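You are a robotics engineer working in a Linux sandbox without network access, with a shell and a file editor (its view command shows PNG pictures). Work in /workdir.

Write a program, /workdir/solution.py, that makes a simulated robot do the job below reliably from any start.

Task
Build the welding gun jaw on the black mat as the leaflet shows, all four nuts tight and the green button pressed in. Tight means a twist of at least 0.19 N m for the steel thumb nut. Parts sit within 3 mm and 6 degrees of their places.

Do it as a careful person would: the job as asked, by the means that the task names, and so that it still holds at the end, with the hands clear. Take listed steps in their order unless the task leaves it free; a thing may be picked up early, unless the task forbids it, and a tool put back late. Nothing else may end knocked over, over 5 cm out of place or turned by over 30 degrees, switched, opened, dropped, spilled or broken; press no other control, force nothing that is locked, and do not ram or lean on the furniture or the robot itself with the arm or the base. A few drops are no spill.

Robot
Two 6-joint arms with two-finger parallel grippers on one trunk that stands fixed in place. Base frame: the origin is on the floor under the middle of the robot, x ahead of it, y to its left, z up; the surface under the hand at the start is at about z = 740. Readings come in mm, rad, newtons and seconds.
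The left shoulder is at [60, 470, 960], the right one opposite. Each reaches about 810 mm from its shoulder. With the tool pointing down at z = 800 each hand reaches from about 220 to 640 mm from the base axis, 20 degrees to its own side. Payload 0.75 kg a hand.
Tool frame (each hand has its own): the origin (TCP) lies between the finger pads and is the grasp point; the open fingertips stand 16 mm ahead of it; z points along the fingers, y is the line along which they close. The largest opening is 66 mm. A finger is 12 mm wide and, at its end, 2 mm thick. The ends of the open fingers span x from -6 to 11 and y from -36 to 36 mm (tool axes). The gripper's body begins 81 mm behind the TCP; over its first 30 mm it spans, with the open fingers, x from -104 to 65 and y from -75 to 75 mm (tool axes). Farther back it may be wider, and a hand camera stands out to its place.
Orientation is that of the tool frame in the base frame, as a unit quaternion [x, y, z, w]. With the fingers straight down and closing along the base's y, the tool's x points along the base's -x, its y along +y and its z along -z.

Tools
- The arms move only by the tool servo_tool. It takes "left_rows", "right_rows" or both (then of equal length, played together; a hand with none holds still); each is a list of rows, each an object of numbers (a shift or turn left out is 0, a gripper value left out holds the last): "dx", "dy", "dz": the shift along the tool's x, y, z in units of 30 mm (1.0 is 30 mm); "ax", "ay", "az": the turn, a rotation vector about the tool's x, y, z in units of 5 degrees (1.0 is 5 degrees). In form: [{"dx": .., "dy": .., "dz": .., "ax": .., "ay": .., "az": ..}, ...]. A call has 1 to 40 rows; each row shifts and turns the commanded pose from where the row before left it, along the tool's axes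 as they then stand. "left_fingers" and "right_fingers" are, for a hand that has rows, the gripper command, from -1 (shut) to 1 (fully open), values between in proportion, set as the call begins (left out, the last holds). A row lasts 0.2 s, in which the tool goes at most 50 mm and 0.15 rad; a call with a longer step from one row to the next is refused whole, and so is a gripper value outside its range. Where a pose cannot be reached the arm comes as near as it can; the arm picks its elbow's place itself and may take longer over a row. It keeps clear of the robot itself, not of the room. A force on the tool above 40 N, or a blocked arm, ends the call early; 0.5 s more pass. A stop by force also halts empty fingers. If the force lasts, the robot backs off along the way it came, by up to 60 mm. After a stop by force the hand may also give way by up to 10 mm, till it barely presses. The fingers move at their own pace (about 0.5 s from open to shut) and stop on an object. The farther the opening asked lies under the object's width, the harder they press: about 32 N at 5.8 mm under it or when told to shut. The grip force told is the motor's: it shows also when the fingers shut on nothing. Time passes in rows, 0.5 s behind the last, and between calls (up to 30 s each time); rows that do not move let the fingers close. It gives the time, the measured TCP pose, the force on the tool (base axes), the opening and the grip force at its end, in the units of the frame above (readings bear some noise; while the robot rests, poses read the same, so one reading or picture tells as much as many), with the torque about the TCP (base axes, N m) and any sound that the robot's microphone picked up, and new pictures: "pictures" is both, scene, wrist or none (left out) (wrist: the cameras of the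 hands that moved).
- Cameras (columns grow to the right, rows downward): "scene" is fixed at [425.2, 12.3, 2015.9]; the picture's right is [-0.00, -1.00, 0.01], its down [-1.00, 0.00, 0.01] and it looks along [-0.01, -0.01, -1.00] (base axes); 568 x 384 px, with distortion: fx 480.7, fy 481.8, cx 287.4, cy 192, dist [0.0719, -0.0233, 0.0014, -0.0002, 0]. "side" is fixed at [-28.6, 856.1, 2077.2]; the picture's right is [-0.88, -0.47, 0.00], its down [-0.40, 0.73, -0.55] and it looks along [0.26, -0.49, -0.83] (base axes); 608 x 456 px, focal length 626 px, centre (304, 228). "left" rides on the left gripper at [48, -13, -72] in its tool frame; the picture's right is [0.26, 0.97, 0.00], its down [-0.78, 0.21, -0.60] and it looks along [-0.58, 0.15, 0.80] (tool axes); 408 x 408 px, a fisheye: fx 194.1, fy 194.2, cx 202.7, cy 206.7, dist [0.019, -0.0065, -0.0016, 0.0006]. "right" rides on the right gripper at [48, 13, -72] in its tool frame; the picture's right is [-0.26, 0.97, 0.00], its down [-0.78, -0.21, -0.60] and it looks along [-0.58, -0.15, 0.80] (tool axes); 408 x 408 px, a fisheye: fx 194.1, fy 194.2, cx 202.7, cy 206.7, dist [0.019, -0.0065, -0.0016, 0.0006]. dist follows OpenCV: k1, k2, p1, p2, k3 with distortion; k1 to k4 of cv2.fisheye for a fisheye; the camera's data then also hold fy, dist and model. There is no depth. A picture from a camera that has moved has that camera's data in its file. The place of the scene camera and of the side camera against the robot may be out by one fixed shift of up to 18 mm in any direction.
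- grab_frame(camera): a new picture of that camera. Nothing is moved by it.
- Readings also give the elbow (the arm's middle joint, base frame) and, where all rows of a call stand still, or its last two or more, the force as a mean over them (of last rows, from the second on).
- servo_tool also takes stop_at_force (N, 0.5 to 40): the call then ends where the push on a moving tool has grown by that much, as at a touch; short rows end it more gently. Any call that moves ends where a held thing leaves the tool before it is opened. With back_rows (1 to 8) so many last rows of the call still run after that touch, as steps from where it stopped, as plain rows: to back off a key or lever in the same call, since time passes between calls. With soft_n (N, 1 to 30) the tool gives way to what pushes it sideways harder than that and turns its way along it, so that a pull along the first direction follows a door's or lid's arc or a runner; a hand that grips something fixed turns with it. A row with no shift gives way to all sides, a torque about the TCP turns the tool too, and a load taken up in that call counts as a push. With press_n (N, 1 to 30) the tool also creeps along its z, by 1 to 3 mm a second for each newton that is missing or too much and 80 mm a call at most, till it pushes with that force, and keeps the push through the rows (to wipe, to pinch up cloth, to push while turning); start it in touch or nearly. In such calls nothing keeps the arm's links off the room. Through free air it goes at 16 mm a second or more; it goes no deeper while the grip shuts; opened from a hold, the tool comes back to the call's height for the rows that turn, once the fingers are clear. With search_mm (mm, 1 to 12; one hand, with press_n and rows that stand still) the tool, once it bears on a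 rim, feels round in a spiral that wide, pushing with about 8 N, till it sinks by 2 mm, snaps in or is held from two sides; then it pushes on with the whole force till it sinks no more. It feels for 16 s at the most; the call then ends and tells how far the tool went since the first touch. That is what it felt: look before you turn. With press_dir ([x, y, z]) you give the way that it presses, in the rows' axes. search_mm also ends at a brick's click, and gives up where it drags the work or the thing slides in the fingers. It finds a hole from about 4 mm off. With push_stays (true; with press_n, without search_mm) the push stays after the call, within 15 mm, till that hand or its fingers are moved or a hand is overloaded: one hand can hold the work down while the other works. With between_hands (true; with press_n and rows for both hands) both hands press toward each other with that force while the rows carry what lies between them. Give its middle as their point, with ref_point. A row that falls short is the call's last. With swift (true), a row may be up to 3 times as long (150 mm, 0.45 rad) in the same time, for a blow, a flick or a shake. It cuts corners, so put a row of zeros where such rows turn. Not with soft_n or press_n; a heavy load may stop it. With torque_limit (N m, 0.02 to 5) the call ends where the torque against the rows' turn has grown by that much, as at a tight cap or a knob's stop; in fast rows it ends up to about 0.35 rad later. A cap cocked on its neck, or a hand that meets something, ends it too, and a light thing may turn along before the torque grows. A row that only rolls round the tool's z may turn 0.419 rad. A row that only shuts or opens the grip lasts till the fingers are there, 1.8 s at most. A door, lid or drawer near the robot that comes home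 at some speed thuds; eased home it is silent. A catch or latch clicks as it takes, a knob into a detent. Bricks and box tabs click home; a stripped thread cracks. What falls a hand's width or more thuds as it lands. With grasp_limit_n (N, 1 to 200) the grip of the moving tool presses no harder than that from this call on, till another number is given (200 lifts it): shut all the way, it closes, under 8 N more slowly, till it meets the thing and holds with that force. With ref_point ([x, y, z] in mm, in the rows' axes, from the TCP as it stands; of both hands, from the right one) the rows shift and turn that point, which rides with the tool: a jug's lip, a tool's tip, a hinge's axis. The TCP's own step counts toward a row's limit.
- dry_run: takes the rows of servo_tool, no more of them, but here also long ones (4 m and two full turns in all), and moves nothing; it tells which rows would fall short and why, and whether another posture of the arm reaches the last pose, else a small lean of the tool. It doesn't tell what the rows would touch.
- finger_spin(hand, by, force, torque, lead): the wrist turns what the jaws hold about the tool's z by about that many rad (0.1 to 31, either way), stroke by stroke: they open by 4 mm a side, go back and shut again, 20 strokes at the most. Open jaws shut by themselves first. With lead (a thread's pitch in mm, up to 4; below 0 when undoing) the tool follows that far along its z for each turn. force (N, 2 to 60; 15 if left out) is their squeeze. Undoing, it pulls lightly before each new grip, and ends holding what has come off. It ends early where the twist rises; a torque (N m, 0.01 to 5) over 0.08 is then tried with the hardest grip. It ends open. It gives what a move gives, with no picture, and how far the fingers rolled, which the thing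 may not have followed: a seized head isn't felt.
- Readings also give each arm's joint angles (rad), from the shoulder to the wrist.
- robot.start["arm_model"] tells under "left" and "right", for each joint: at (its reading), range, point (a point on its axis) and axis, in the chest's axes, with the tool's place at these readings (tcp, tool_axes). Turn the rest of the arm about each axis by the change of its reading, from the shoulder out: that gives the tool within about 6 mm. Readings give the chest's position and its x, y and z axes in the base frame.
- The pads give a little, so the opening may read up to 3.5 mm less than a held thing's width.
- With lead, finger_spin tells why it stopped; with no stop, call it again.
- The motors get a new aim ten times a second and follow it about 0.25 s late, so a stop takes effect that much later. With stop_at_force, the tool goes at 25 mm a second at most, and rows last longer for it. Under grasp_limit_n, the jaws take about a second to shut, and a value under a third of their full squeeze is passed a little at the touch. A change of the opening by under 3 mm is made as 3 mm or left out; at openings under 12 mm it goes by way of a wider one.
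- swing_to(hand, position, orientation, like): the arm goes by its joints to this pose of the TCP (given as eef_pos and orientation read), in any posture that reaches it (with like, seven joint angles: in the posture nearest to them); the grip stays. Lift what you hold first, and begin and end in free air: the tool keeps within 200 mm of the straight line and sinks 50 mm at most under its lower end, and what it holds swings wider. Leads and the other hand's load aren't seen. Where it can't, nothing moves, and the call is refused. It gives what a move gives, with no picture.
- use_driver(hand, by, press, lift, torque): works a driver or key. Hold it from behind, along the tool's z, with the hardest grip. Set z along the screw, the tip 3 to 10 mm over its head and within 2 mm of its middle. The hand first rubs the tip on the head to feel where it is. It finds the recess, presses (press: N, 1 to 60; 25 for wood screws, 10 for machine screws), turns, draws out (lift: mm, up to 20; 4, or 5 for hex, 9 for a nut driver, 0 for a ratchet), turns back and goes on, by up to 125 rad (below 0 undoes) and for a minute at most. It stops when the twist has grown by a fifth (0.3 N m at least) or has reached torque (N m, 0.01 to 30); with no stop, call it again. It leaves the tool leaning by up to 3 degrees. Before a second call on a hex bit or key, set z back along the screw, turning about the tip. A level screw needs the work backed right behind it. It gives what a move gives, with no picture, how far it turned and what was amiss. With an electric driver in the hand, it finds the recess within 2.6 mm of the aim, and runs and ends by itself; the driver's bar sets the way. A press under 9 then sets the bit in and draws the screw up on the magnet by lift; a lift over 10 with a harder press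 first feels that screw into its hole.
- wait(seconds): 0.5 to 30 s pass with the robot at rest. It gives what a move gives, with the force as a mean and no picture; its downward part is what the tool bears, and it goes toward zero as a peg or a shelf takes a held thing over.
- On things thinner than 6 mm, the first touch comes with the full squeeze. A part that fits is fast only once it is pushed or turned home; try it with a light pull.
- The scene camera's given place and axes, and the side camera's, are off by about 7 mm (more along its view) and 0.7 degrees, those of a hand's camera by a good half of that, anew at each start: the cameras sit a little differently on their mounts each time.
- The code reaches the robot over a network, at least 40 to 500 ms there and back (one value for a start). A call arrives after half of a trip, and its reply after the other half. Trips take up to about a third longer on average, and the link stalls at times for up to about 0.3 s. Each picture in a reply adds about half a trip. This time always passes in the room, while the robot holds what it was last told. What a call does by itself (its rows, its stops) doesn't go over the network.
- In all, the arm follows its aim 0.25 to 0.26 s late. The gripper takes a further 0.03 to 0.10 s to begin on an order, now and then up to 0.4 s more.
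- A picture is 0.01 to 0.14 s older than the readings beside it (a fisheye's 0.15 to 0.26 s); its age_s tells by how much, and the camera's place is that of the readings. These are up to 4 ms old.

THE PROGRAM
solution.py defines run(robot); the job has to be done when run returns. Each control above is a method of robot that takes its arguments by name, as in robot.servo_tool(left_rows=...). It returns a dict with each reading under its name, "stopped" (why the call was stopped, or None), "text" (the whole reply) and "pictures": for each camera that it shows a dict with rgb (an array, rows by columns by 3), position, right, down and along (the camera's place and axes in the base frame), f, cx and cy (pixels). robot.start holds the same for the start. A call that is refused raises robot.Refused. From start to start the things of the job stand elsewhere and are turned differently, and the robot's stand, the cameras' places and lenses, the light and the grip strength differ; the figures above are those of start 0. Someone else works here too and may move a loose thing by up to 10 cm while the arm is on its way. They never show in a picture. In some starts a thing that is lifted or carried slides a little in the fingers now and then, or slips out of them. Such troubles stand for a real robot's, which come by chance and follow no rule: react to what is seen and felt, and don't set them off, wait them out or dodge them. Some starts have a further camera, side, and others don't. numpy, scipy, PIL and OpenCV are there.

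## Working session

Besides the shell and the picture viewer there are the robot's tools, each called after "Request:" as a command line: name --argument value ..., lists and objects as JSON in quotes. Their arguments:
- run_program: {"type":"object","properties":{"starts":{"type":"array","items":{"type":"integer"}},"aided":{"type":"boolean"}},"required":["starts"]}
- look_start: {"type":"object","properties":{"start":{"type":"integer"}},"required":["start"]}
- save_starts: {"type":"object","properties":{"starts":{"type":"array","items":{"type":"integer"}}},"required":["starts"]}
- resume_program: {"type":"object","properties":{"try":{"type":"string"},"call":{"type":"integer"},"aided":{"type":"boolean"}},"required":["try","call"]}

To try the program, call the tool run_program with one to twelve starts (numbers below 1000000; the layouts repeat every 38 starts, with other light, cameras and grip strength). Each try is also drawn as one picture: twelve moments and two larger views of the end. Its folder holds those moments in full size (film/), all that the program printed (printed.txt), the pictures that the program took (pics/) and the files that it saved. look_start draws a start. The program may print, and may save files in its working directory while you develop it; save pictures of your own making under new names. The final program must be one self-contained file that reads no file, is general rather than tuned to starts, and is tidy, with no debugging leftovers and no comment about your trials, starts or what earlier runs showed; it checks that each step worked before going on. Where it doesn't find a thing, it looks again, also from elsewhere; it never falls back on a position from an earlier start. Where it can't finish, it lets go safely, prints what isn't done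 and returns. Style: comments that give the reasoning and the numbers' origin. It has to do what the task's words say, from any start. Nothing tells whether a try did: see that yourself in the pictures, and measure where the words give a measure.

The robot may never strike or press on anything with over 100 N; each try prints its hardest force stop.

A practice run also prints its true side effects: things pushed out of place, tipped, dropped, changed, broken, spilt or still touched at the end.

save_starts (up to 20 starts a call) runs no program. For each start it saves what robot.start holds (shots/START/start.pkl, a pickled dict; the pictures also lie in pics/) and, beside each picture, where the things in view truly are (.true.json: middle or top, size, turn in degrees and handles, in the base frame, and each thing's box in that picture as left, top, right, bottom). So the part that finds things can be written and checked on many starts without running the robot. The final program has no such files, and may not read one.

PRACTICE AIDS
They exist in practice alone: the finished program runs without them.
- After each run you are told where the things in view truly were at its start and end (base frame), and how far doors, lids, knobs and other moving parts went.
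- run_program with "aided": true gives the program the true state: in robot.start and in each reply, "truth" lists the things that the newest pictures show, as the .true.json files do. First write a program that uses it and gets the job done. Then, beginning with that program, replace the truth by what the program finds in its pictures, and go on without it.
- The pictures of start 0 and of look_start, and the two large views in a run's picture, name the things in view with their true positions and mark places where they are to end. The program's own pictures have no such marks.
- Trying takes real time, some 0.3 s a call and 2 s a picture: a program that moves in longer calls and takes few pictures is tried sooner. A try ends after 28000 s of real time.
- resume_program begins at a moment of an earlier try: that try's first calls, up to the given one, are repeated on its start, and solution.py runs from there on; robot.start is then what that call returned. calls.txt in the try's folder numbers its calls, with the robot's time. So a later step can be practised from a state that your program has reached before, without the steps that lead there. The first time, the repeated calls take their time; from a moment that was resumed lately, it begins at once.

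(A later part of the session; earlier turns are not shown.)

```bash
cd /workdir; cat src/e_arm.py src/c_parts.py
```

```text
# ----------------------------------------------------------------------------------------------
# The arms. Link lengths and ranges are those of robot.start["arm_model"].
# ----------------------------------------------------------------------------------------------
ELBOW = np.array([59.55, 0, 300])
UPPER_ARM, KINK, FOREARM, HAND = norm(ELBOW), np.arctan2(ELBOW[0], ELBOW[2]), 300.0, 199.8
# A little inside the ranges, and away from a straight elbow or wrist, where rows fall short.
LOWEST = np.array([-170, -95, 11.2 + 19, -120, 14, -168]) * DEG
HIGHEST = np.array([170, 66, 165, 120, 121, 168]) * DEG
OPEN = 66.0
DOWN = np.diag([-1.0, 1, -1])


class Trouble(Exception):
    """A step has not worked; whoever catches this looks again."""


def quaternion_to_matrix(q):
    q = unit(q) * np.sign(q[3] or 1)
    return rot(unit(q[:3]) * 2 * np.arctan2(norm(q[:3]), q[3]))


def matrix_to_quaternion(R):
    v = rotvec(R)
    return [*(unit(v) * np.sin(norm(v) / 2)), np.cos(norm(v) / 2)]


class Tool(Frame):
    """Where a tool truly is, given its joint readings.

    The readings miss the truth by six joint offsets, four joints' sag under gravity and a shifted,
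    tilted shoulder mount. What these leave (about 1 mm) is this frame's own error, which holds
    nearby and fades as the arm moves on.
    """
    LOCAL = spread(0.9, 0.22)

    class Errors:
        def __init__(self, belief):
            self.values = np.zeros(16)
            belief.add(self, np.diag(np.r_[np.array([1.8, 1.8, 1.8, 2.5, 2, 2, 0.5, 0.5, 0.5, 0.5]) * DEG, 3, 3, 3, [0.4 * DEG] * 3] ** 2))

        def absorb(self, step):
            self.values += step

    def __init__(self, belief, shoulder, q):
        super().__init__(belief, None, self.LOCAL)
        self.shoulder, self.q, self.rest, self.errors = shoulder, q, np.zeros(6), self.Errors(belief)
        self.payload = 0.0  # kg between the fingers
        self.absorb(np.zeros(6))

    def chain(self, q):
        """The pose that joint angles q give a flawless arm, and each joint's place and axis."""
        waist = rot(Z * q[0])
        upper = waist @ rot(Y * q[1])
        lower = upper @ rot(Y * q[2])
        rolled = lower @ rot(Z * q[3])
        R = rolled @ rot(Y * q[4]) @ rot(Z * q[5])
        elbow = self.shoulder + upper @ ELBOW
        wrist = elbow + FOREARM * lower[:, 2]
        return (pose(wrist + HAND * R[:, 2], R), np.array([self.shoulder, self.shoulder, elbow, wrist, wrist, wrist]),
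                np.array([Z, waist[:, 1], upper[:, 1], lower[:, 2], rolled[:, 1], R[:, 2]]))

    def solve(self, T):
        """The flawless arm's joint angles for one or many poses, elbow up (straight if out of reach)."""
        x, y, z = np.moveaxis(T[..., :3, 3] - HAND * T[..., :3, 2] - self.shoulder, -1, 0)
        bend = np.arccos(np.clip((x * x + y * y + z * z - UPPER_ARM ** 2 - FOREARM ** 2) / (2 * UPPER_ARM * FOREARM), -1, 1))
        waist = np.arctan2(y, x)
        pitch = np.arctan2(np.hypot(x, y), z) - np.arctan2(FOREARM * np.sin(bend), UPPER_ARM + FOREARM * np.cos(bend)) + bend
        side = np.stack([-np.sin(waist), np.cos(waist), 0 * waist], -1)
        ahead = np.stack([np.cos(waist) * np.sin(pitch), np.sin(waist) * np.sin(pitch), np.cos(pitch)], -1)
        M = np.stack([np.cross(side, ahead), side, ahead], -2) @ T[..., :3, :3]
        return np.stack([waist, pitch - bend - KINK, bend + KINK, np.arctan2(M[..., 1, 2], M[..., 0, 2]),
                         np.arccos(np.clip(M[..., 2, 2], -1, 1)), np.arctan2(M[..., 2, 1], -M[..., 2, 0])], -1)

    def loads(self, q, links=1.0):
        """Gravity's torque (N m) on each joint, from the payload and about 0.8, 0.8 and 1 kg in the three links."""
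        T, places, axes = self.chain(q)
        centres = np.array([(places[1] + places[2]) / 2, (places[2] + places[3]) / 2, (places[3] + T[:3, 3]) / 2, T[:3, 3]])
        masses = np.c_[links * np.array([[0, 0, 0], [0.8, 0.8, 1], [0, 0.8, 1], [0, 0, 1], [0, 0, 1], [0, 0, 0]]), np.full(6, self.payload)]
        moments = masses @ centres - masses.sum(1, keepdims=True) * places
        return 9.8e-3 * (moments[:, 0] * axes[:, 1] - moments[:, 1] * axes[:, 0])

    def bent(self, q):
        return self.errors.values[:6] + np.r_[0, self.errors.values[6:10], 0] * self.loads(q)

    def mount(self):
        return nudged(pose(self.shoulder), self.errors.values[10:]) @ pose(-self.shoulder)

    def truly(self, q):
        return nudged(self.mount() @ self.chain(q + self.bent(q))[0], self.rest)

    def readings_for(self, T):
        """The joint readings at which the tool is truly at T."""
        q = self.solve(inverse(self.mount()) @ nudged(T, -self.rest))
        return q - self.bent(q)

    def slack(self, T):
        """How far (rad) the joints stay inside their working ranges at one or many poses; below 0 is out of reach."""
        q = self.solve(inverse(self.mount()) @ T)
        read = q - self.bent(self.q)
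        return np.minimum(np.minimum(read - LOWEST, HIGHEST - read).min(-1), q[..., 2] - LOWEST[2])

    def absorb(self, step):
        self.rest = self.rest + step
        self.known = None

    @property
    def T(self):
        if self.known is None:
            self.known = self.truly(self.q)
        return self.known

    def slopes(self):
        J = super().slopes()
        T, places, axes = self.chain(self.q + self.bent(self.q))
        joints = np.c_[np.cross(axes, T[:3, 3] - places), axes].T
        J[:, self.errors.slot] = np.c_[joints, (joints * self.loads(self.q))[:, 1:5], carry(T[:3, 3] - self.shoulder)]
        return J

    def moved_to(self, q):
        way = norm(q - self.q)
        if way > 1e-4:
            stays = np.exp(-way / (30 * DEG))
            J = np.zeros((6, len(self.belief.P)))
            J[:, self.slot] = stays * np.eye(6)
            self.belief.replace(self, J)
            # The second term is the encoders' step of 0.088 degrees.
            self.loosen((1 - stays ** 2) * self.LOCAL + spread(0.2, 0.04))
            self.q, self.rest, self.known = q, stays * self.rest, None


class Arm:
    """Moves one hand to true poses, allowing for the joints' friction."""

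    def __init__(self, robot, belief, side):
        self.robot, self.side = robot, side
        self.sign = 1 if side == "left" else -1
        start = robot.start
        self.tool = Tool(belief, np.array([60.0, 470 * self.sign, 960]), self.angles(start))
        told = pose(start[side + "_eef_pos"], quaternion_to_matrix(start[side + "_orientation"]))
        self.lens_box = inverse(told) @ View(start["pictures"][side]).told
        self.camera = Frame(belief, self.lens_box, spread((3.2, 2.5, 3.8), 0.35), self.tool)
        self.wood = None  # the bench's colour in this camera
        self.aim = None  # the commanded pose, while it is known
        self.learned, self.droop = np.zeros((2, 6)), np.zeros(6)
        self.lean = np.zeros(6)  # which way each joint was last drawn
        self.held, self.held_width = None, 0.0
        self.read(start)

    def angles(self, reply):
        q = np.array(reply[self.side + "_joint angles"])[[0, 1, 3, 4, 5, 6]]
        return q * [-self.sign, 1, 1, -self.sign, 1, -self.sign]

    def read(self, reply):
        self.reply = reply
        self.tool.moved_to(self.angles(reply))
        self.width = reply[self.side + "_width"]
        self.force = np.array(reply.get(self.side + "_mean force") or reply[self.side + "_force"])
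        if reply.get("stopped"):
            self.aim = None
        return reply

    @property
    def T(self):
        return self.tool.T

    @property
    def q(self):
        return self.tool.q

    def radial(self, place):
        """The level direction from the shoulder to a place."""
        return unit((place - self.tool.shoulder) * (1, 1, 0))

    def within_reach(self, T):
        """T, drawn towards the shoulder as far as the elbow needs it."""
        for _ in range(60):
            if self.tool.solve(inverse(self.tool.mount()) @ T)[2] > LOWEST[2]:
                break
            T = shifted(T, -3 * self.radial(T[:3, 3] - HAND * T[:3, 2]))
        return T

    def by_wrist(self, T, point):
        """The small motion (up or down, and a turn about point) after which T needs only the wrist's joints to move.

        They have far less friction than the shoulder and the elbow.
        """
        present, wanted = (U[:3, 3] - HAND * U[:3, 2] - point for U in (self.T, T))
        rise = (present[2] - np.sqrt(wanted @ wanted - present[:2] @ present[:2])) * Z
        return pose(point + rise, turn_onto(wanted, present - rise)) @ pose(-point)

    def pieces(self, opening):
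        """The gripper's shapes with their poses in the tool frame."""
        return [(FINGERS[s], pose((0, s * opening / 2, 0))) for s in (1, -1)] + [(BODY, np.eye(4)), (LENS_BOX, self.lens_box)]

    def play(self, q):
        """Reading minus command of each joint while its angle rises (row 0) or falls (row 1).

        Friction holds a joint anywhere between the two, and grows with the load that it lifts.
        """
        load = self.tool.loads(q)
        rising = [-0.12, 0.22, -0.1, -0.13, -0.12, -0.2]
        falling = [0.18, 0.55 + 0.24 * load[1], 0.8, 0.13, 0.25, 0.2]
        # The motors allow for the links' weight, but not for the payload's.
        yielding = self.tool.loads(q, 0) * (0, 0.2, 0.4, 0.6, 0.6, 0)
        return (np.array([rising, falling]) + yielding) * DEG + self.learned + self.droop

    def command_for(self, q, before):
        """The commanded joint angles that draw the joints from before to q.

        A joint that hardly has to move keeps its side of the play, since crossing it jolts the arm.
        """
        rising, falling = self.play(q)
        self.lean = np.clip(self.lean + (q - before) / (0.05 * DEG), -1, 1)
        return q - (rising + falling) / 2 - self.lean * (rising - falling) / 2

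    def learn(self, q, before):
        """After a free move from before towards q: mends the play of the joints that have moved, or should have."""
        miss = np.clip(self.q - q, -0.8 * DEG, 0.8 * DEG) * (abs(self.lean) == 1) * (np.maximum(abs(self.q - before), abs(q - before)) > 0.15 * DEG)
        self.learned[(self.lean < 0).astype(int), range(6)] += 0.2 * miss
        self.droop += 0.3 * miss

    def rows(self, aims, pace):
        """Rows that take the command through these poses, at most pace mm or pace / 300 rad each."""
        rows = []
        for aim in aims:
            step = gap(self.aim, aim)
            count = int(max(norm(step[:3]) / pace, norm(step[3:]) / min(pace / 300, 0.14))) + 1
            for _ in range(count):
                R = self.aim[:3, :3]
                rows.append(dict(zip(("dx", "dy", "dz", "ax", "ay", "az"), map(float, np.r_[step[:3] / 30 @ R, step[3:] / (5 * DEG) @ R] / count))))
                self.aim = nudged(self.aim, step / count)
        return rows

    @property
    def emptied(self):
        """Whether what the fingers held has got out of them."""
        return self.held is not None and self.width < self.held_width - 3.5

    def order(self, control, **arguments):
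        try:
            return self.read(control(**arguments))
        except self.robot.Refused as refusal:
            self.aim = None
            raise Trouble(f"the {self.side} arm refused: {refusal}")

    def servo(self, rows, opening=None, **options):
        if opening is not None:
            options[self.side + "_fingers"] = float(np.clip(2 * opening / OPEN - 1, -1, 1))
        return self.order(self.robot.servo_tool, **{self.side + "_rows": rows}, **options)

    def swing(self, q):
        """Goes to joint readings q by an absolute order, which also makes the command known again."""
        q = self.command_for(q, self.q)
        aim = self.tool.chain(q)[0]
        like = np.insert(q * [-self.sign, 1, 1, -self.sign, 1, -self.sign], 2, 0)
        self.aim = aim
        self.order(self.robot.swing_to, hand=self.side, position=list(map(float, aim[:3, 3])),
                   orientation=list(map(float, matrix_to_quaternion(aim[:3, :3]))), like=list(map(float, like)))
        if self.aim is None:
            raise Trouble(f"the {self.side} hand was stopped: {self.reply['stopped']}")

    def follow(self, path, pace=45, picture=False, free=True, **options):
        """Follows a path of joint readings; free says that nothing will touch the hand on the way."""
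        if self.aim is None:  # after a stop the command is unknown by as much as the joints' play
            self.lean = np.zeros(6)
            self.swing(self.q)
        start = self.q
        rows = self.rows([self.tool.chain(self.command_for(q, before))[0] for q, before in zip(path, [start] + list(path))], pace)
        rows += [{}] * (2 if picture else 1)  # a fisheye's picture is up to 0.26 s old
        while rows:
            call, rows = rows[:40], rows[40:]
            reply = self.servo(call, pictures="wrist" if picture and not rows else "none", **options)
            if reply["stopped"] and "torque_limit" in options and "torque" in reply["stopped"]:
                break
            if reply["stopped"]:
                raise Trouble(f"the {self.side} hand was stopped: {reply['stopped']}")
        if self.emptied:
            raise Trouble(f"the {self.held.kind.name} has slipped out")
        if free and len(path):
            self.learn(path[-1], start)
        return reply

    def line(self, *poses, step=20.0):
        """Joint readings along straight ways through these true poses, at most step mm apart."""
        path = []
        for T, U in zip((self.T,) + poses, poses):
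            way = gap(T, U)
            count = int(max(norm(way[:3]) / step, norm(way[3:]) / max(step / 200, 0.05))) + 1
            path += [self.tool.readings_for(self.within_reach(nudged(T, way * (k + 1) / count))) for k in range(count)]
        return path


# ----------------------------------------------------------------------------------------------
# The parts, as measured in hand-camera pictures. Rounded edges make small parts look about 0.4 mm
# thinner than they are; the sizes here are the ones that a picture shows. A part's frame has its
# origin under its main hole; when built in, x points to the robot's right, y away from it, z up.
# ----------------------------------------------------------------------------------------------
STUDS = dict(A=(0.0, 0.0), B=(95.0, 0.0), P=(120.0, 50.0), C=(-5.0, 100.0))
LEVER_HOLE, BUTTON_HOLE = (120.0, 100.0), (50.0, 95.0)
LONG, SHORT = 62.0, 57.0  # the tops of studs A and B, which take a washer under the nut, and of P and C
PLATE = [(-25, -16.6), (130, -16.6), (147.8, 1.2), (147.8, 66.6), (95.3, 119), (-10, 119), (-25, 104)]
TRAY_PEGS = [(-85 + 50 * k, 12) for k in range(3)] + [(-86, -38.5)] + [(-80 + 53 * k, -90) for k in range(4)]
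TRAY_STANDS = [(-75, 75, 25), (0, 75, 25), (75, 75, 15), (75, 20, 15)]  # bars: middle and half length


class Kind:
    """A sort of thing. rests: the rotations in which it lies still on a level top.

    Turned parts have a profile of (z0, z1, diameter) steps; any turn about their z is as good as another.
    """

    def __init__(self, name, pieces, count=1, profile=None, grips=(), two_faced=False, rests=(np.eye(3),), mass=0.0):
        self.name, self.count, self.profile, self.grips, self.two_faced, self.mass = name, count, profile, grips, two_faced, mass
        self.shape = Shape(*pieces)
        self.rests = list(rests)
        self.height = self.shape.cloud[:, 2].max()

    def resting(self, R, x, y, level):
        """The pose with rotation R whose middle is over (x, y) and whose lowest point is on level."""
        middle = R @ self.shape.middle
        return pose((x - middle[0], y - middle[1], level - (self.shape.cloud @ R[2]).min()), R)


def turned(name, count, profile, bore, paint, leans):
    """A turned part; leans are the angles of its axis from upright at which it rests."""
    widest = max(profile, key=lambda step: step[2])
    pieces = [post(0, 0, z0, z1, d, paint, (True, d == widest[2])) for z0, z1, d in profile]
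    pieces += [hole(0, 0, 0, profile[-1][1], bore)] if bore else []
    return Kind(name, pieces, count, profile, two_faced=len(profile) == 1, rests=[rot(Y * a * DEG) for a in leans])


def copper(path, tip):
    """A bent copper tube at half the block's height, and the brass tip at its end."""
    path = [np.array([x, y, 9.0]) for x, y in path + [tip]]
    return tube(path[:-1], 7.8, "copper") + tube(path[-2:], 7.3, "brass")


def sheet_on_stand(width, height, lean):
    """A sheet that leans back from its lower edge; only its own four edges count as lines."""
    depth = height * np.sin(lean)
    wedge = prism(rectangle(-width / 2, width / 2, 0, depth + 30, 0),
                  rectangle(-width / 2, width / 2, depth, depth + 2, height * np.cos(lean)), "paper", 12)
    wedge.creases = wedge.creases[wedge.creases[:, :3] @ wedge.planes[0, :3] > -0.1]
    return wedge


# Grips of the parts that are not turned: a point between the pads, and the width along y there.
BASE = Kind("base plate", [slab(PLATE, 0, 8, "blue")] + [post(*xy, 8, LONG if name in "AB" else SHORT, 7.4, "steel") for name, xy in STUDS.items()])
MAT = Kind("mat", [box(-175, 175, -90, 90, 0, 1.8, "black", 9)])
TRAY = Kind("tray", [box(-110, 110, -115, 115, 0, 17.6, "grey", 7), hole(-25, -38.4, 0, 17.6, 6.7, False),
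                     hole(45, -38.4, 0, 17.6, 12.7, False)] + [post(x, y, 17.6, 23.3, 6.2, "grey", (False, True)) for x, y in TRAY_PEGS]
            + [box(x - 6, x + 6, y - half, y + half, 17.6, 25.8, "grey") for x, y, half in TRAY_STANDS])
RACK = Kind("rack", [box(x - 6, x + 6, -48, 48, 0, 12, "grey") for x in (-30, 30)] + [box(-24, 24, -3, 3, 0, 6, "grey")])
LEAFLET = Kind("leaflet", [sheet_on_stand(420, 297, 30 * DEG)])
STRIP = Kind("brown strip", [box(-65, 65, -14.9, 14.9, 0, 6, "brown"), hole(-47.5, 0, 0, 6, 14.2), hole(47.5, 0, 0, 6, 14.2)],
             2, grips=[((x, 0, 3), 30) for x in (0, -12, 12)], two_faced=True)
STRAIGHT = Kind("straight arm", [box(-17.4, 135, -14.9, 14.9, 0, 17.6, "steel"), hole(0, 0, 0, 17.6, 13.8), hole(95, 0, 0, 17.6, 13.8)]
                + copper([(135, 0), (252, 0), (261, 4), (264, 13)], (264, 27)), grips=[((x, 0, 9), 30) for x in (106,)], mass=0.42)
HOOKED = Kind("hooked arm", [slab([(-71, -16), (31, -16), (35, -12), (35, 12), (31, 16), (-71, 16), (-75, 12), (-75, -12)], 0, 17.6, "steel"),
                             hole(0, 0, 0, 17.6, 18.6), box(-11, 11, 15, 60, 0, 5.8, "steel"), hole(0, 50, 0, 5.8, 6.3)]
              + copper([(35, 0), (52, 2), (80, 28), (96, 35), (114, 37), (130, 31), (140, 20), (141, 8)], (141, -7)),
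              grips=[((x, 0, 9), 32) for x in (23,)], mass=0.4)
CYLINDER = Kind("air cylinder", [box(16, 26, -13.5, 13.5, 0, 27.4, "black", 3), box(26, 77, -12.3, 12.3, 1.4, 26, "steel", 3),
                                 box(77, 87.5, -13.5, 13.5, 0, 27.4, "black", 3), post(0, 0, 0, 11.5, 21.8, "black"), hole(0, 0, 0, 11.5, 9.6),
                                 post(125, 0, 12, 20, 17, "steel"), hole(125, 0, 12, 20, 8), rod((87.5, 0, 15), (117, 0, 15), 2.9, "steel", (False, False))],
                grips=[((x, 0, 14), 25) for x in (52, 44, 60)], rests=[rot(X * a * np.pi / 2) for a in (0, 1, -1, 2)], mass=0.12)
TOP = Kind("handle plate", [slab(PLATE, 0, 7.7, "blue"), box(31.4, 86.6, 39, 57.2, 7.7, 38.5, "black"), hole(*BUTTON_HOLE, 0, 7.7, 12.2)]
           + [hole(x, y, 0, 7.7, 8.6) for x, y in STUDS.values()], grips=[((59, 48, 23), 19)], mass=0.4)
WHITE_WASHER = turned("white washer", 2, [(0, 6, 48)], 18.4, "white", [0])
BROWN_WASHER = turned("brown washer", 2, [(0, 5, 24)], 9, "brown", [0])
BUSH = turned("brass bush", 1, [(0, 29.5, 17.5)], 8.6, "brass", [0, 90])
SLEEVE = turned("white sleeve", 2, [(0, 29.7, 12.7)], 8, "white", [0, 90])
SPACER = turned("black spacer", 1, [(0, 17.6, 17.5)], 9, "black", [0, 90])
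NUT = turned("thumb nut", 4, [(0, 4.6, 17), (4.6, 15.4, 24.2)], 9, "steel", [0, 90, 180])
PIN = turned("link pin", 1, [(0, 14, 5.6), (14, 22.6, 13.6)], None, "steel", [0, 74, 90, 180])
BUTTON = turned("green button", 1, [(0, 6.8, 11.3), (6.8, 17, 19.6)], None, "green", [0, 90, 180])
SMALL = (BUSH, SLEEVE, SPACER, NUT, PIN, BUTTON, WHITE_WASHER, BROWN_WASHER)
MOVABLE = SMALL + (STRIP, STRAIGHT, HOOKED, CYLINDER, TOP)

# The gripper in the tool frame, measured from its own camera and from the other hand's. The
# fingers (y from half the opening) taper to a tip 10 mm wide whose middle is at x = 3.4.
TIP_Z, PAD_X = 17.8, 3.4
FINGERS = {side: Shape(prism(rectangle(-22.1, 19.8, side * 5.6, side * 26.8, -40), rectangle(-1.5, 8.3, 0, side * 1.9, TIP_Z), "black", 2.5),
                       rod((16.7, side * 6, -48.5), (16.7, side * 25.7, -48.5), 10.7, "black"),
                       box(-29, 21, side * 5.6, side * 26, -75, -40, "black", 8)) for side in (1, -1)}
BODY = Shape(box(-23, 23, -47, 47, -81, -64, "black", 9), box(-23, 23, -75, 75, -111, -81, "black", 9),
             box(-25, 25, -25, 25, -215, -111, "black", 12), box(-108, -23, -24, 24, -138, -78, "black", 12))
LENS_BOX = Shape(box(-12, 12, -12, 12, -24, -1, "black", 6))
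PLATFORM = Shape(box(-300, 182, -610, 610, 770, 835, "black", 60))  # the robot's own, in the base frame

# How each paint looks beside the bench's wood: log(red / green), log(blue / green) and log brightness,
# less the wood's. Given are a face that looks up, a wall in the shade, and the scatter about them.
PAINTS = dict(
    wood=((0, 0, 0.08), (0.03, -0.04, -0.45), (0.04, 0.06, 0.15)),
    black=((-0.18, 0.29, -0.75), (0, 0.05, -1.9), (0.08, 0.14, 0.22)),
    blue=((-0.45, 0.6, -0.2), (-0.65, 0.72, -1.5), (0.13, 0.1, 0.25)),
    brass=((0, -0.42, 0), (0.18, -0.85, -0.9), (0.1, 0.17, 0.3)),
    brown=((0.15, 0.13, -0.38), (0.2, 0.03, -1.1), (0.07, 0.08, 0.2)),
    copper=((0.29, -0.16, -0.1), (0.37, -0.24, -0.7), (0.09, 0.11, 0.3)),
    green=((-0.97, -0.29, -0.5), (-0.66, -0.46, -1.3), (0.25, 0.18, 0.3)),
    grey=((-0.22, 0.32, 0.08), (-0.12, 0.23, -0.9), (0.04, 0.06, 0.15)),
    steel=((-0.21, 0.3, 0.42), (-0.03, 0.08, -0.55), (0.06, 0.09, 0.25)),
    white=((-0.2, 0.28, 0.4), (-0.1, 0.19, -0.35), (0.05, 0.07, 0.2)),
    paper=((-0.12, 0.17, 0.1), (-0.3, 0.35, -0.7), (0.08, 0.09, 0.25)))
```

```bash
cd /workdir; cat dv.py x4.py mk.py lg.sh mo.py ck.py; cat src/f_eyes.py
```

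```text
# dev harness: logs, overlays, checkpoints for resume
import pickle,time,os,re,sys,traceback,glob,copyreg
np.set_printoptions(precision=2,suppress=True,linewidth=170)
KINDS={k.name:k for k in list(globals().values()) if isinstance(k,Kind)}
class Dev:
    calls=0;n=0;B=None;log=None;t=0
def say(*a):
    if Dev.log is None: Dev.log=open('log.txt','w')
    print(f'[{Dev.calls} {Dev.t:.0f}s]',*a,file=Dev.log,flush=True)
def extra(r): return ' | '.join(l for l in r['text'].split('\n') if not re.match(r'(left|right|chest|time)[_ :]',l))
def d6(v): return np.r_[v[:3],v[3:]/DEG]
class Counted:
    def __init__(s,r): s.r=r;s.start=r.start;s.Refused=r.Refused
    def __getattr__(s,n):
        def f(**k):
            if n!='dry_run': Dev.calls+=1
            r=getattr(s.r,n)(**k);Dev.t=r.get('time',Dev.t)
            if extra(r) or r.get('stopped'): say('   REPLY',n,r.get('stopped'),extra(r)[:400])
            return r
        return f
class PK(pickle.Pickler):
    def persistent_id(s,o):
        if isinstance(o,Kind) and o.name in KINDS: return('k',o.name)
        if isinstance(o,Shape):
            for k in KINDS.values():
                if k.shape is o: return('s',k.name)
        if isinstance(o,Counted): return('r',0)
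        if isinstance(o,type) and globals().get(o.__name__) is o and o.__module__==Kind.__module__: return('c',o.__name__)
        if o is Tool.Errors: return('e',0)
class UP(pickle.Unpickler):
    def persistent_load(s,p):
        return {'k':lambda:KINDS[p[1]],'s':lambda:KINDS[p[1]].shape,'r':lambda:s.robot,'c':lambda:globals()[p[1]],'e':lambda:Tool.Errors}[p[0]]()
def checkpoint(B,tag=''):
    for a in B.arms: a.reply={k:v for k,v in a.reply.items() if k!='pictures'}
    B.scene.answers=None
    PK(open(f'ck_{Dev.calls}_{Dev.t:.1f}.pkl','wb')).dump((B,Dev.calls,[[round(x,3) for x in B.last['%s_joint angles'%h]] for h in('left','right')] if hasattr(B,'last') else None));tag and say('CHECKPOINT',tag)
def restore(robot):
    t=robot.start['time']
    if t<1: return None
    fs=sorted(glob.glob(f'/workdir/runs/*/ck_*_{t:.1f}.pkl'),key=os.path.getmtime)
    if not fs:
        fs=sorted(glob.glob(f'/workdir/runs/*/ck_*.pkl'),key=lambda f:abs(float(f[:-4].split('_')[-1])-t))[:6]
    best=None
    for f in fs:
        u=UP(open(f,'rb'));u.robot=robot;B,c,_=u.load();e=sum(abs(a.angles(robot.start)-a.q).sum() for a in B.arms)
        if best is None or e<=best[0]: best=(e,B,c,f)
    e,B,Dev.calls,f=best;say('restored',f,e)
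    upgrade(B)
    for a in B.arms: a.read(robot.start)
    return B
def overlay(S,v,tag=''):
    im=cv2.resize(v.rgb,None,fx=2,fy=2,interpolation=cv2.INTER_CUBIC)
    for _,t,L in S.sightings(v,S.things,least=1):
        for p in v.pixels(L['points'])[::2]: cv2.circle(im,tuple(np.round(((p+.5)*2-.5)*4).astype(int)),3,(0,255,0) if t is v.arm.held else (255,0,255),-1,cv2.LINE_AA,2)
    cv2.imwrite(f'o{Dev.n:03d}.jpg',im[...,::-1],[cv2.IMWRITE_JPEG_QUALITY,80]);Dev.n+=1
def spy(cls,name,after=None,before=None):
    f=getattr(cls,name)
    def g(self,*a,**k):
        if before: before(self,*a,**k)
        t=time.process_time();r=f(self,*a,**k)
        if after: after(self,r,time.process_time()-t,*a,**k)
        return r
    setattr(cls,name,g)
def _look(s,v,dt,arm,unsure=None):
    m=v.steadied;say(f'   o{Dev.n} {arm.side[0]}',m and f'{m.share():.2f} s{m.surprise():.1f} n{len(m.sightings)}',f'F{arm.force} w{arm.width:.1f} z{arm.T[2,3]:.0f}',f'cpu{dt:.1f}');overlay(s.scene,v)
spy(Hands,'look',_look)
spy(Hands,'track',lambda s,r,dt,t,*a:(r<.7) and say(f'   track {t.kind.name} {r:.2f}'))
def _plan(s,r,dt,goals,between=(),grips=None,arms=None):
    if not r: return say(f'  plan NONE cpu{dt:.1f}')
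    f=lambda e:f"tilt {np.arccos(-e['tool'][2,2])/DEG:.0f} q6 {r['arm'].tool.solve(e['tool'])[5]/DEG:.0f} open {e['opening']:.0f} rise {e['rise']:.1f} {[b.kind.name for b in e['blockers']] or ''}" if e else ''
    say(f"  plan {r['arm'].side} cost {r['cost']:.2f} {f(r['start'])} -> {'GOAL' if r['stop'] in goals else 'spot'} {r['stop'].T[:3,3].round()} {f(r['end'])} cpu{dt:.1f}")
spy(Planner,'plan',_plan)
spy(Finder,'confirm',lambda s,r,dt,t:say('  confirm',r,t.middle.round(),[(k.name.split()[1],round(float(m)),round(float(sh),2),round(np.arccos(T[2,2])/DEG)) for m,sh,k,T in s.answers],f'cpu{dt:.1f}'))
spy(Hands,'take_hold',lambda s,r,dt,a,t:say(f'  hold w{a.width:.1f} mid',apply(t.local,t.shape.middle)))
def _follow(s,r,dt,path,*a,**k):
    if len(path) and s.aim is not None: Dev.moves.append(dict(side=s.side,path=np.array(path),q=s.q,cmd=s.tool.solve(s.aim),lean=s.lean.copy(),f=s.force,free=k.get('free',True),held=s.held and s.held.kind.name,call=Dev.calls,learned=s.learned+s.droop))
Dev.moves=[]
spy(Arm,'follow',_follow)
spy(Hands,'search',lambda s,r,dt,*a:say('  found',r.kind.name,r.middle.round()),lambda s,k,near=None:say('  SEARCH',k.name,near))
def start(robot):
    robot=Counted(robot);Dev.B=B=restore(robot) or Builder(robot);return B
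def run(robot):
    try: main(robot)
    except Exception: say(traceback.format_exc());print(traceback.format_exc()[-200:]);Dev.B and checkpoint(Dev.B,'fail')
    pickle.dump(Dev.moves,open('moves.pkl','wb'))
def truths(B,arm=None,names=None):
    out=[]
    for a in [B.busy or B.arms[0]]:
        for t in a.reply.get('truth') or []:
            if isinstance(t,dict) and norm((np.array(t['centre'])-B.base.middle)[:2])<170 and t not in out: out.append(t)
    for t in out:
        if names is None or names in t['name']: say('    TRUE',t['name'],apply(inverse(B.base.T),t['centre']).round(1),'yaw',t['yaw'],'tilt',t['tilt'],'foot/top',np.array(t['foot_top_z'])-742.3)

def upgrade(B):
    for a in B.arms: a.tool.__dict__.setdefault('payload',0.);a.__dict__.setdefault('held_width',a.width)
    B.__dict__.setdefault('lost',[]);B.__dict__.setdefault('found_at',flat_pose(125,50,2.6,np.pi));B.__dict__.setdefault('upset',False)
    for old,new in zip(B.seats,leaflet_steps()):
        keep=dict(thing=old.thing,done=getattr(old,'done',old.thing is not None),place=getattr(old,'place',old.T),twist=getattr(old,'twist',0));old.__dict__.clear();old.__dict__.update(new.__dict__);old.__dict__.update(keep)
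    B.seats[7].on=B.seats[6];B.seats[8].on=B.seats[5]
def _check(s,r,dt,seat):
    t=seat.thing;say('  RESULT',apply(t.local,t.shape.middle)-apply(seat.place,t.shape.middle),'z',t.local[2,3].round(1),'tilt',(np.arccos(min(1,abs(t.local[2,2])))/DEG).round(1),'base',s.base.T[:2,3],round(heading(s.base.T)/DEG,1))
    truths(s,names=seat.kind.name.split()[-1] if seat.kind not in(STRAIGHT,HOOKED) else seat.kind.name.split()[0])
spy(Builder,'check',_check)
def _tr(self,*a): say('  TROUBLE',*a);Exception.__init__(self,*a)
Trouble.__init__=_tr
def _work(s,seat):
    if Dev.seat is not seat or seat.thing and seat.home: checkpoint(s);say('SEAT',s.seats.index(seat),seat.kind.name)
    Dev.seat=seat
Dev.seat=None
spy(Builder,'work_at',None,_work)
spy(Builder,'slide',lambda s,r,dt,h,g:say('  slide',r,d6(gap(s.base.T,s.scene.one(MAT).T@g))),lambda s,h,g:(checkpoint(s),say('SLIDE',d6(gap(s.base.T,s.scene.one(MAT).T@g)))))
spy(Builder,'workplace',lambda s,r,dt:say('  workplace',r is not None and d6(gap(s.base.T,r)),f'cpu{dt:.1f}'))
spy(Builder,'survey',lambda B,r,dt:say([(t.kind.name.split()[-1],t.middle.round().astype(int).tolist()) for t in B.scene.things],'LACK',[k.name for k in B.scene.lacking(MOVABLE)]))
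spy(Fitting,'look',lambda s,r,dt,*a:say(f'     gate {s.gate} h {s.height:.1f} miss',d6(s.miss)[[0,1,3,4,5]]))
spy(Fitting,'wobble',None,lambda s,h:say('     wobble'))
def allnuts(B,arm):
    out={}
    for t in arm.reply.get('truth') or []:
        if 'nut' in t['name'] and t['centre'][2]>780:
            p=apply(inverse(B.base.T),t['centre']);out[min(STUDS,key=lambda k:norm(p[:2]-STUDS[k]))]=(int(t['yaw']),int(t['foot_top_z'][0]))
        if 'handle' in t['name']: out['top']=(int(t['yaw']),t['tilt'],t['foot_top_z'])
    return dict(sorted(out.items())) or ''
spy(Screwing,'longest_stroke',lambda s,r,dt:say('  stroke',r[0].side,'lean',round(np.arcsin(r[1][0,2])/DEG),'arc',round((r[2][0]-r[2][-1])/DEG),f'cpu{dt:.1f}'))
spy(Screwing,'take_up',lambda s,r,dt,b:say(f'   foot {s.foot:.1f} miss',gap(s.tool(b[-1],s.foot),s.arm.T)[:3].round(1),'base',s.base.T[:2,3].round(1),round(heading(s.base.T)/DEG,1)))
spy(Screwing,'stroke',lambda s,r,dt,t,l:say(f'   made {(r[0][0]-r[0][-1])/DEG:.0f} M{r[1]:.2f} F{s.arm.force} w{s.arm.width}',s.arm.reply[s.arm.side+'_grip_force']))
spy(Screwing,'tighten',lambda s,r,dt:say(f'  TIGHT {r:.2f} foot {s.foot-s.seat.home:.1f}'))
spy(Screwing,'look',lambda s,r,dt:allnuts(s.builder,s.arm) and say('    TRUE',allnuts(s.builder,s.arm)))
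def main(robot):
    B=start(robot)
    if not B.base: B.survey()
    B.build();B.park();say('DONE');print('done',round(Dev.t))
"""python3 mk.py exp_file  -> solution.py = src/* + exp_file"""
import glob,sys,runpy
src=''.join(open(f).read() for f in sorted(glob.glob('/workdir/src/*.py')))
for f in sys.argv[1:]: src+='\n\n'+open(f).read()
open('/workdir/solution.py','w').write(src)
runpy.run_path('/workdir/solution.py')['run'];print('built')
#!/bin/bash
# lg.sh run [tail] [all]
f=$(ls -d runs/$1*|head -1)/log.txt
if [ -z "$3" ]; then grep -v '^\[[0-9]* [0-9]*s\]    o' $f | grep -v '^    \|~~~' | cut -c1-190 | tail -${2:-60}; else cut -c1-190 $f | tail -$2; fi
import sys,cv2,vis,glob
# mo.py run "3 4 5" [x0 x1 y0 y1] [cols]
run=glob.glob('runs/'+sys.argv[1]+'*')[0];c=list(map(int,sys.argv[3].split())) if len(sys.argv)>3 else [200,620,100,520]
ims=[]
for k in sys.argv[2].split():
    im=cv2.imread(f'{run}/o{int(k):03d}.jpg')[c[2]:c[3],c[0]:c[1],::-1].copy();cv2.putText(im,k,(4,16),0,.6,(255,255,0),2);ims.append(im)
vis.save('a',vis.mont(ims,int(sys.argv[4]) if len(sys.argv)>4 else 4))
"""from ck import * ; B=load('013_start20',call) : offline access to a checkpoint with the present sources"""
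import glob,os
os.environ.setdefault('OPENBLAS_NUM_THREADS','1')
exec(compile(''.join(open(f).read() for f in sorted(glob.glob('/workdir/src/*.py')))+open('/workdir/dv.py').read(),'all','exec'))
import sys as _s;Dev.log=_s.stdout
import vis
def load(run,call=None):
    fs=sorted(glob.glob(f'/workdir/runs/{run}*/ck_{call or "*"}_*.pkl'),key=lambda f:int(f.split('ck_')[1].split('_')[0]))
    u=UP(open(fs[-1],'rb'));u.robot=None;B=u.load()[0];upgrade(B);return B


# ----------------------------------------------------------------------------------------------
# Following known things in the hand cameras' pictures
# ----------------------------------------------------------------------------------------------
RESTING = spread((0, 0, 0.3), (0.15, 0.15, 0))  # what is open about the height and lean of a thing on a level top
FINGER_KINDS = {side: Kind("finger", shape.pieces) for side, shape in FINGERS.items()}


class Scene(Belief):
    def __init__(self):
        super().__init__()
        self.things, self.views = [], []

    def put(self, kind, T, covariance, parent=None):
        self.things.append(Thing(self, kind, T, covariance, parent))
        return self.things[-1]

    def forget(self, thing):
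        self.things.remove(thing)
        self.remove(thing)

    def all(self, *kinds):
        return [thing for thing in self.things if thing.kind in kinds]

    def one(self, kind):
        return next(iter(self.all(kind)), None)

    def take(self, arm, picture):
        """Makes a view of a picture from this arm's camera at its present pose."""
        view = View(picture)
        view.arm, view.q, view.width, view.frame = arm, arm.q, arm.width, self.snapshot(arm.camera)
        self.screen(view)
        self.views.append(view)
        return view

    def screen(self, view):
        back = inverse(view.arm.camera.local)
        view.screens = [(shape, back @ T, 0.8) for shape, T in view.arm.pieces(view.width)[:3]]

    def drop_views(self):
        """Pictures hold only until something is moved."""
        while self.views:
            self.remove(self.views.pop().frame)

    def sightings(self, view, things, farthest=430, least=6):
        """(view, thing, lines) for those of things that show enough in a view."""
        things = [t for t in things if norm(t.middle - view.eye) < farthest + t.shape.radius]
        tables = [view.lines_of(t.shape, t.T) for t in things]
        tables = [some(lines, norm(lines["points"] - view.eye) < farthest) for lines in tables]
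        if not tables:
            return []
        others = [(t.shape, t.T) for t in self.things if t.kind is not MAT]
        seen = view.sees(np.vstack([lines["points"] for lines in tables]), others)
        parts = np.split(seen, np.cumsum([len(lines["points"]) for lines in tables])[:-1])
        return [(view, t, some(lines, ok)) for t, lines, ok in zip(things, tables, parts) if ok.sum() >= least]

    def fit(self, views, things, width=1.0, **limits):
        """The best match of things to views, or None if none of them shows."""
        sightings = [s for view in views for s in self.sightings(view, [t for t in things if t not in view.used], **limits)]
        if not sightings:
            return None
        match = Match(self, sightings)
        match.search(width)
        return match.refine()

    def calibrate(self, views):
        """Finds a camera's true place on its hand from the fingers' outlines in its pictures."""
        arm = views[0].arm
        for attempt in range(3):
            fingers, sightings = [], []
            for view in views:
                view.screens = []
                pair = [Thing(self, FINGER_KINDS[s], inverse(arm.camera.local) @ pose((0, s * view.width / 2, 0)), np.zeros((6, 6)), view.frame)
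                        for s in (1, -1)]
                for finger in pair:
                    # The finger is exactly known on the tool, so against the camera it has the mount's error.
                    against = arm.tool.slopes_against(arm.camera)
                    lever = arm.tool.T[:3, :3] @ (arm.camera.local @ finger.local)[:3, 3]
                    self.replace(finger, both(arm.camera.T[:3, :3].T) @ carry(lever) @ against)
                    lines = view.lines_of(finger.shape, finger.T)
                    axes = (view.T @ inverse(arm.camera.local))[:3, :3]
                    outward, height = lines["outward"] @ axes, apply(inverse(finger.T), lines["points"])[:, 2]
                    # Only the blade's and the knuckle's outlines stand against the bench.
                    clear = lines["outline"] & ((lines["piece"] == 0) & (height > -30) | (lines["piece"] == 1) & (outward[:, [0, 2]] > 0).all(1))
                    clear[clear] = view.sees(lines["points"][clear], [(f.shape, f.T) for f in pair])
                    sightings.append((view, finger, some(lines, clear)))
                fingers += pair
            match = Match(self, sightings)
            match.search(1.0 + 0.2 * attempt)
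            good = match.refine((2.5, 2, 1.5, 1, 0.8, 0.6)).share() > 0.62
            if good:
                match.keep()
                arm.camera.prior = self.P[arm.camera.slot, arm.camera.slot].copy()
            for finger in fingers:
                self.remove(finger)
            for view in views:
                self.screen(view)
                view.used -= set(fingers)
            if good:
                return match.share()
        return 0

    def steady(self, view, leave_out=()):
        """Corrects a view's pose (and with it the arm's) by the things that are known for sure."""
        things = [t for t in self.things if t.sure and t not in leave_out]
        for width in (1.0, 1.6):
            match = self.fit([view], things, width)
            if match is None:
                return False
            # A thing that has been moved, or is mostly hidden by something unknown, has to stay out of it.
            agreeing = [s for s in match.sightings if match.share(s[1]) > 0.35]
            if match.share() > 0.4 and agreeing:
                if len(agreeing) < len(match.sightings):
                    steps = [step for step, s in zip(match.steps.reshape(-1, 6), match.sightings) if match.share(s[1]) > 0.35]
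                    match = Match(self, agreeing)
                    match.steps = np.concatenate(steps)
                    match.lay()
                    match.refine((0.8, 0.6))
                match.keep()
                return match
        return False
```

```bash
cd /workdir; ./lg.sh 035 75 all | cut -c1-150
```

```text
[626 2082s]    o87 l 0.85 s0.4 n7 F[-5.26  1.93  3.32] w19.8 z816 cpu0.1
[627 2083s]    o88 l 0.84 s0.3 n7 F[-13.37   9.55   1.65] w19.8 z816 cpu0.0
[628 2085s]    o89 l 0.84 s0.7 n7 F[-15.29   8.65   0.99] w19.8 z817 cpu0.0
[629 2086s]    o90 l 0.83 s0.5 n7 F[-16.82   8.73   1.05] w19.8 z817 cpu0.1
[632 2090s]    o91 l 0.87 s1.1 n9 F[ 1.41 -1.36 -2.4 ] w34.8 z838 cpu0.1
[632 2090s]   slide False [ 2.05  1.59 -0.05  0.01  0.16  0.53]
[632 2090s] SLIDE [ 2.05  1.59 -0.05  0.01  0.16  0.53]
[632 2090s]   plan left cost 1.18 tilt 15 q6 48 open 35 rise 0.0  -> GOAL [404.  74. 781.] tilt 15 q6 48 open 35 rise 0.0  cpu0.0
[633 2092s]    o92 l 0.86 s1.0 n8 F[ 7.52 -6.99 -0.68] w34.8 z855 cpu0.0
[634 2095s]    o93 l 0.88 s1.2 n7 F[ 1.12 -1.25  2.06] w34.8 z820 cpu0.0
[637 2099s]    o94 l 0.83 s0.6 n8 F[-2.11  0.85  2.8 ] w19.8 z818 cpu0.1
[638 2100s]    o95 l 0.83 s0.3 n7 F[-7.87  4.7  -0.5 ] w19.8 z818 cpu0.0
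[639 2102s]    o96 l 0.83 s0.3 n7 F[-1.85 -2.13  3.78] w19.8 z818 cpu0.0
[640 2103s]    o97 l 0.83 s0.3 n7 F[-3.89 -1.43  3.07] w19.8 z818 cpu0.0
[641 2104s]    o98 l 0.82 s0.4 n8 F[-8.61  1.29  1.51] w19.8 z818 cpu0.1
[644 2109s]    o99 l 0.88 s1.1 n9 F[-0.64  1.01 -3.05] w34.8 z840 cpu0.0
[644 2109s]   slide False [ 1.82  1.84 -0.01  0.01  0.16  0.37]
[644 2109s] SLIDE [ 1.82  1.84 -0.01  0.01  0.16  0.37]
[644 2109s]   plan left cost 1.18 tilt 15 q6 48 open 35 rise 0.0  -> GOAL [404.  74. 781.] tilt 15 q6 48 open 35 rise 0.0  cpu0.0
[645 2111s]    o100 l 0.89 s2.5 n8 F[-3.44  3.73 -0.91] w34.8 z853 cpu0.0
[646 2113s]    o101 l 0.86 s1.6 n7 F[ 1.47 -1.42  1.74] w34.8 z822 cpu0.0
[649 2117s]    o102 l 0.85 s0.6 n8 F[ 2.76 -4.33  5.37] w19.8 z821 cpu0.0
[650 2118s]    o103 l 0.85 s0.3 n8 F[-3.68 -1.14 -2.06] w19.8 z820 cpu0.1
[651 2119s]    o104 l 0.85 s0.5 n8 F[-6.75  0.42 -5.64] w19.8 z821 cpu0.0
[652 2121s]    o105 l 0.85 s0.4 n8 F[-6.95  0.26 -3.95] w19.8 z820 cpu0.0
[653 2122s]    o106 l 0.83 s0.7 n8 F[-11.88   3.31  -3.79] w19.8 z820 cpu0.0
[656 2127s]    o107 l 0.88 s1.5 n9 F[-0.63  0.36 -3.02] w34.8 z846 cpu0.0
[656 2127s]   slide False [ 1.51  1.74  0.08 -0.03  0.2   0.45]
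[656 2127s] SLIDE [ 1.51  1.74  0.08 -0.03  0.2   0.45]
[656 2127s]   plan left cost 1.18 tilt 15 q6 48 open 35 rise 0.0  -> GOAL [404.  74. 781.] tilt 15 q6 48 open 35 rise 0.0  cpu0.0
[657 2128s]    o108 l 0.87 s1.8 n8 F[ 4.69 -4.72 -1.28] w34.8 z859 cpu0.0
[658 2131s]    o109 l 0.86 s2.4 n7 F[ 1.42 -1.47  1.62] w34.8 z822 cpu0.0
[661 2135s]    o110 l 0.85 s0.8 n8 F[-6.39  4.07 -0.52] w19.8 z820 cpu0.0
[662 2136s]    o111 l 0.83 s0.4 n8 F[-3.81  0.07  0.55] w19.8 z820 cpu0.0
[663 2138s]    o112 l 0.84 s0.2 n8 F[ 1.1  -6.58 -3.51] w19.8 z820 cpu0.0
[664 2139s]    o113 l 0.85 s0.2 n8 F[ 1.79 -8.84 -5.57] w19.8 z820 cpu0.0
[665 2141s]    o114 l 0.84 s0.3 n8 F[-0.09 -9.59 -6.04] w19.8 z820 cpu0.1
[668 2145s]    o115 l 0.89 s0.8 n9 F[-0.52  0.3  -2.58] w34.8 z844 cpu0.0
[668 2145s]   slide False [ 1.6   1.44  0.09 -0.03  0.16  0.36]
[668 2145s] SLIDE [ 1.6   1.44  0.09 -0.03  0.16  0.36]
[668 2145s]   plan left cost 1.18 tilt 15 q6 48 open 35 rise 0.0  -> GOAL [404.  74. 781.] tilt 15 q6 48 open 35 rise 0.0  cpu0.0
[669 2147s]    o116 l 0.87 s1.9 n8 F[-3.14  2.67 -0.65] w34.8 z857 cpu0.0
[670 2149s]    o117 l 0.84 s1.5 n7 F[ 1.83 -1.81  1.22] w34.8 z818 cpu0.0
[673 2153s]    o118 l 0.86 s0.7 n8 F[-6.5   4.97 -3.34] w19.8 z820 cpu0.0
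[674 2154s]    o119 l 0.83 s0.2 n8 F[-1.83 -1.44  0.97] w19.8 z819 cpu0.1
[675 2156s]    o120 l 0.83 s0.4 n8 F[-8.67  3.99 -1.05] w19.8 z819 cpu0.1
[676 2157s]    o121 l 0.84 s0.3 n8 F[-10.56   4.92  -1.16] w19.8 z820 cpu0.1
[677 2158s]    o122 l 0.84 s0.4 n8 F[-13.14   6.53  -0.97] w19.8 z820 cpu0.1
[680 2163s]    o123 l 0.87 s0.9 n9 F[-0.43  0.19 -2.85] w34.8 z842 cpu0.1
[680 2163s]   slide False [ 1.55  1.63 -0.04 -0.    0.17  0.42]
[680 2163s] SLIDE [ 1.55  1.63 -0.04 -0.    0.17  0.42]
[680 2163s]   plan left cost 1.18 tilt 15 q6 48 open 35 rise 0.0  -> GOAL [404.  74. 781.] tilt 15 q6 48 open 35 rise 0.0  cpu0.0
[681 2165s]    o124 l 0.88 s1.6 n8 F[ 5.65 -5.76 -1.02] w34.8 z857 cpu0.0
[682 2167s]    o125 l 0.87 s0.7 n7 F[ 1.44 -1.47  1.9 ] w34.8 z822 cpu0.0
[685 2171s]    o126 l 0.83 s0.7 n8 F[ 4.54 -6.21  2.46] w19.8 z820 cpu0.1
[686 2173s]    o127 l 0.82 s0.6 n8 F[ 5.11 -9.2  -2.42] w19.8 z820 cpu0.0
[687 2174s]    o128 l 0.82 s0.3 n8 F[-8.55  3.68 -3.6 ] w19.8 z820 cpu0.0
[688 2176s]    o129 l 0.83 s0.2 n8 F[-7.67  1.08 -4.39] w19.8 z820 cpu0.0
[689 2177s]    o130 l 0.85 s0.3 n8 F[-5.89 -1.95 -5.11] w19.8 z820 cpu0.0
[692 2182s]    o131 l 0.90 s1.0 n9 F[-0.51  0.48 -2.63] w34.8 z843 cpu0.1
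[692 2182s]   slide False [ 0.87  1.24 -0.03  0.01  0.14  0.41]
[692 2182s] SLIDE [ 0.87  1.24 -0.03  0.01  0.14  0.41]
[692 2182s]   plan left cost 1.18 tilt 15 q6 48 open 35 rise 0.0  -> GOAL [404.  74. 781.] tilt 15 q6 48 open 35 rise 0.0  cpu0.0
[693 2183s]    o132 l 0.87 s2.0 n8 F[-5.33  5.62 -0.58] w34.8 z859 cpu0.0
[694 2186s]    o133 l 0.85 s2.6 n7 F[ 1.55 -1.14  1.51] w34.8 z818 cpu0.0
[697 2190s]    o134 l 0.83 s0.8 n7 F[ 7.22 -9.42 -4.58] w19.8 z817 cpu0.0
[698 2191s]    o135 l 0.82 s0.2 n7 F[-4.18  0.71 -5.46] w19.8 z817 cpu0.0
[699 2193s]    o136 l 0.82 s0.4 n7 F[-5.38  1.63 -3.91] w19.8 z816 cpu0.0
[700 2194s]    o137 l 0.82 s0.3 n7 F[ 1.87 -6.69 -6.62] w19.8 z817 cpu0.0
[701 2196s]    o138 l 0.82 s0.2 n7 F[ 1.72 -7.39 -6.17] w19.8 z817 cpu0.0
[704 2200s]    o139 l 0.90 s1.6 n9 F[-0.84  0.41 -3.04] w34.8 z841 cpu0.1
[704 2200s]   slide False [ 0.45  0.95  0.02 -0.04  0.18  0.28]
[704 2200s] SLIDE [ 0.45  0.95  0.02 -0.04  0.18  0.28]
[704 2200s]   slide True [ 0.45  0.95  0.02 -0.04  0.18  0.28]
[706 2207s] DONE
```

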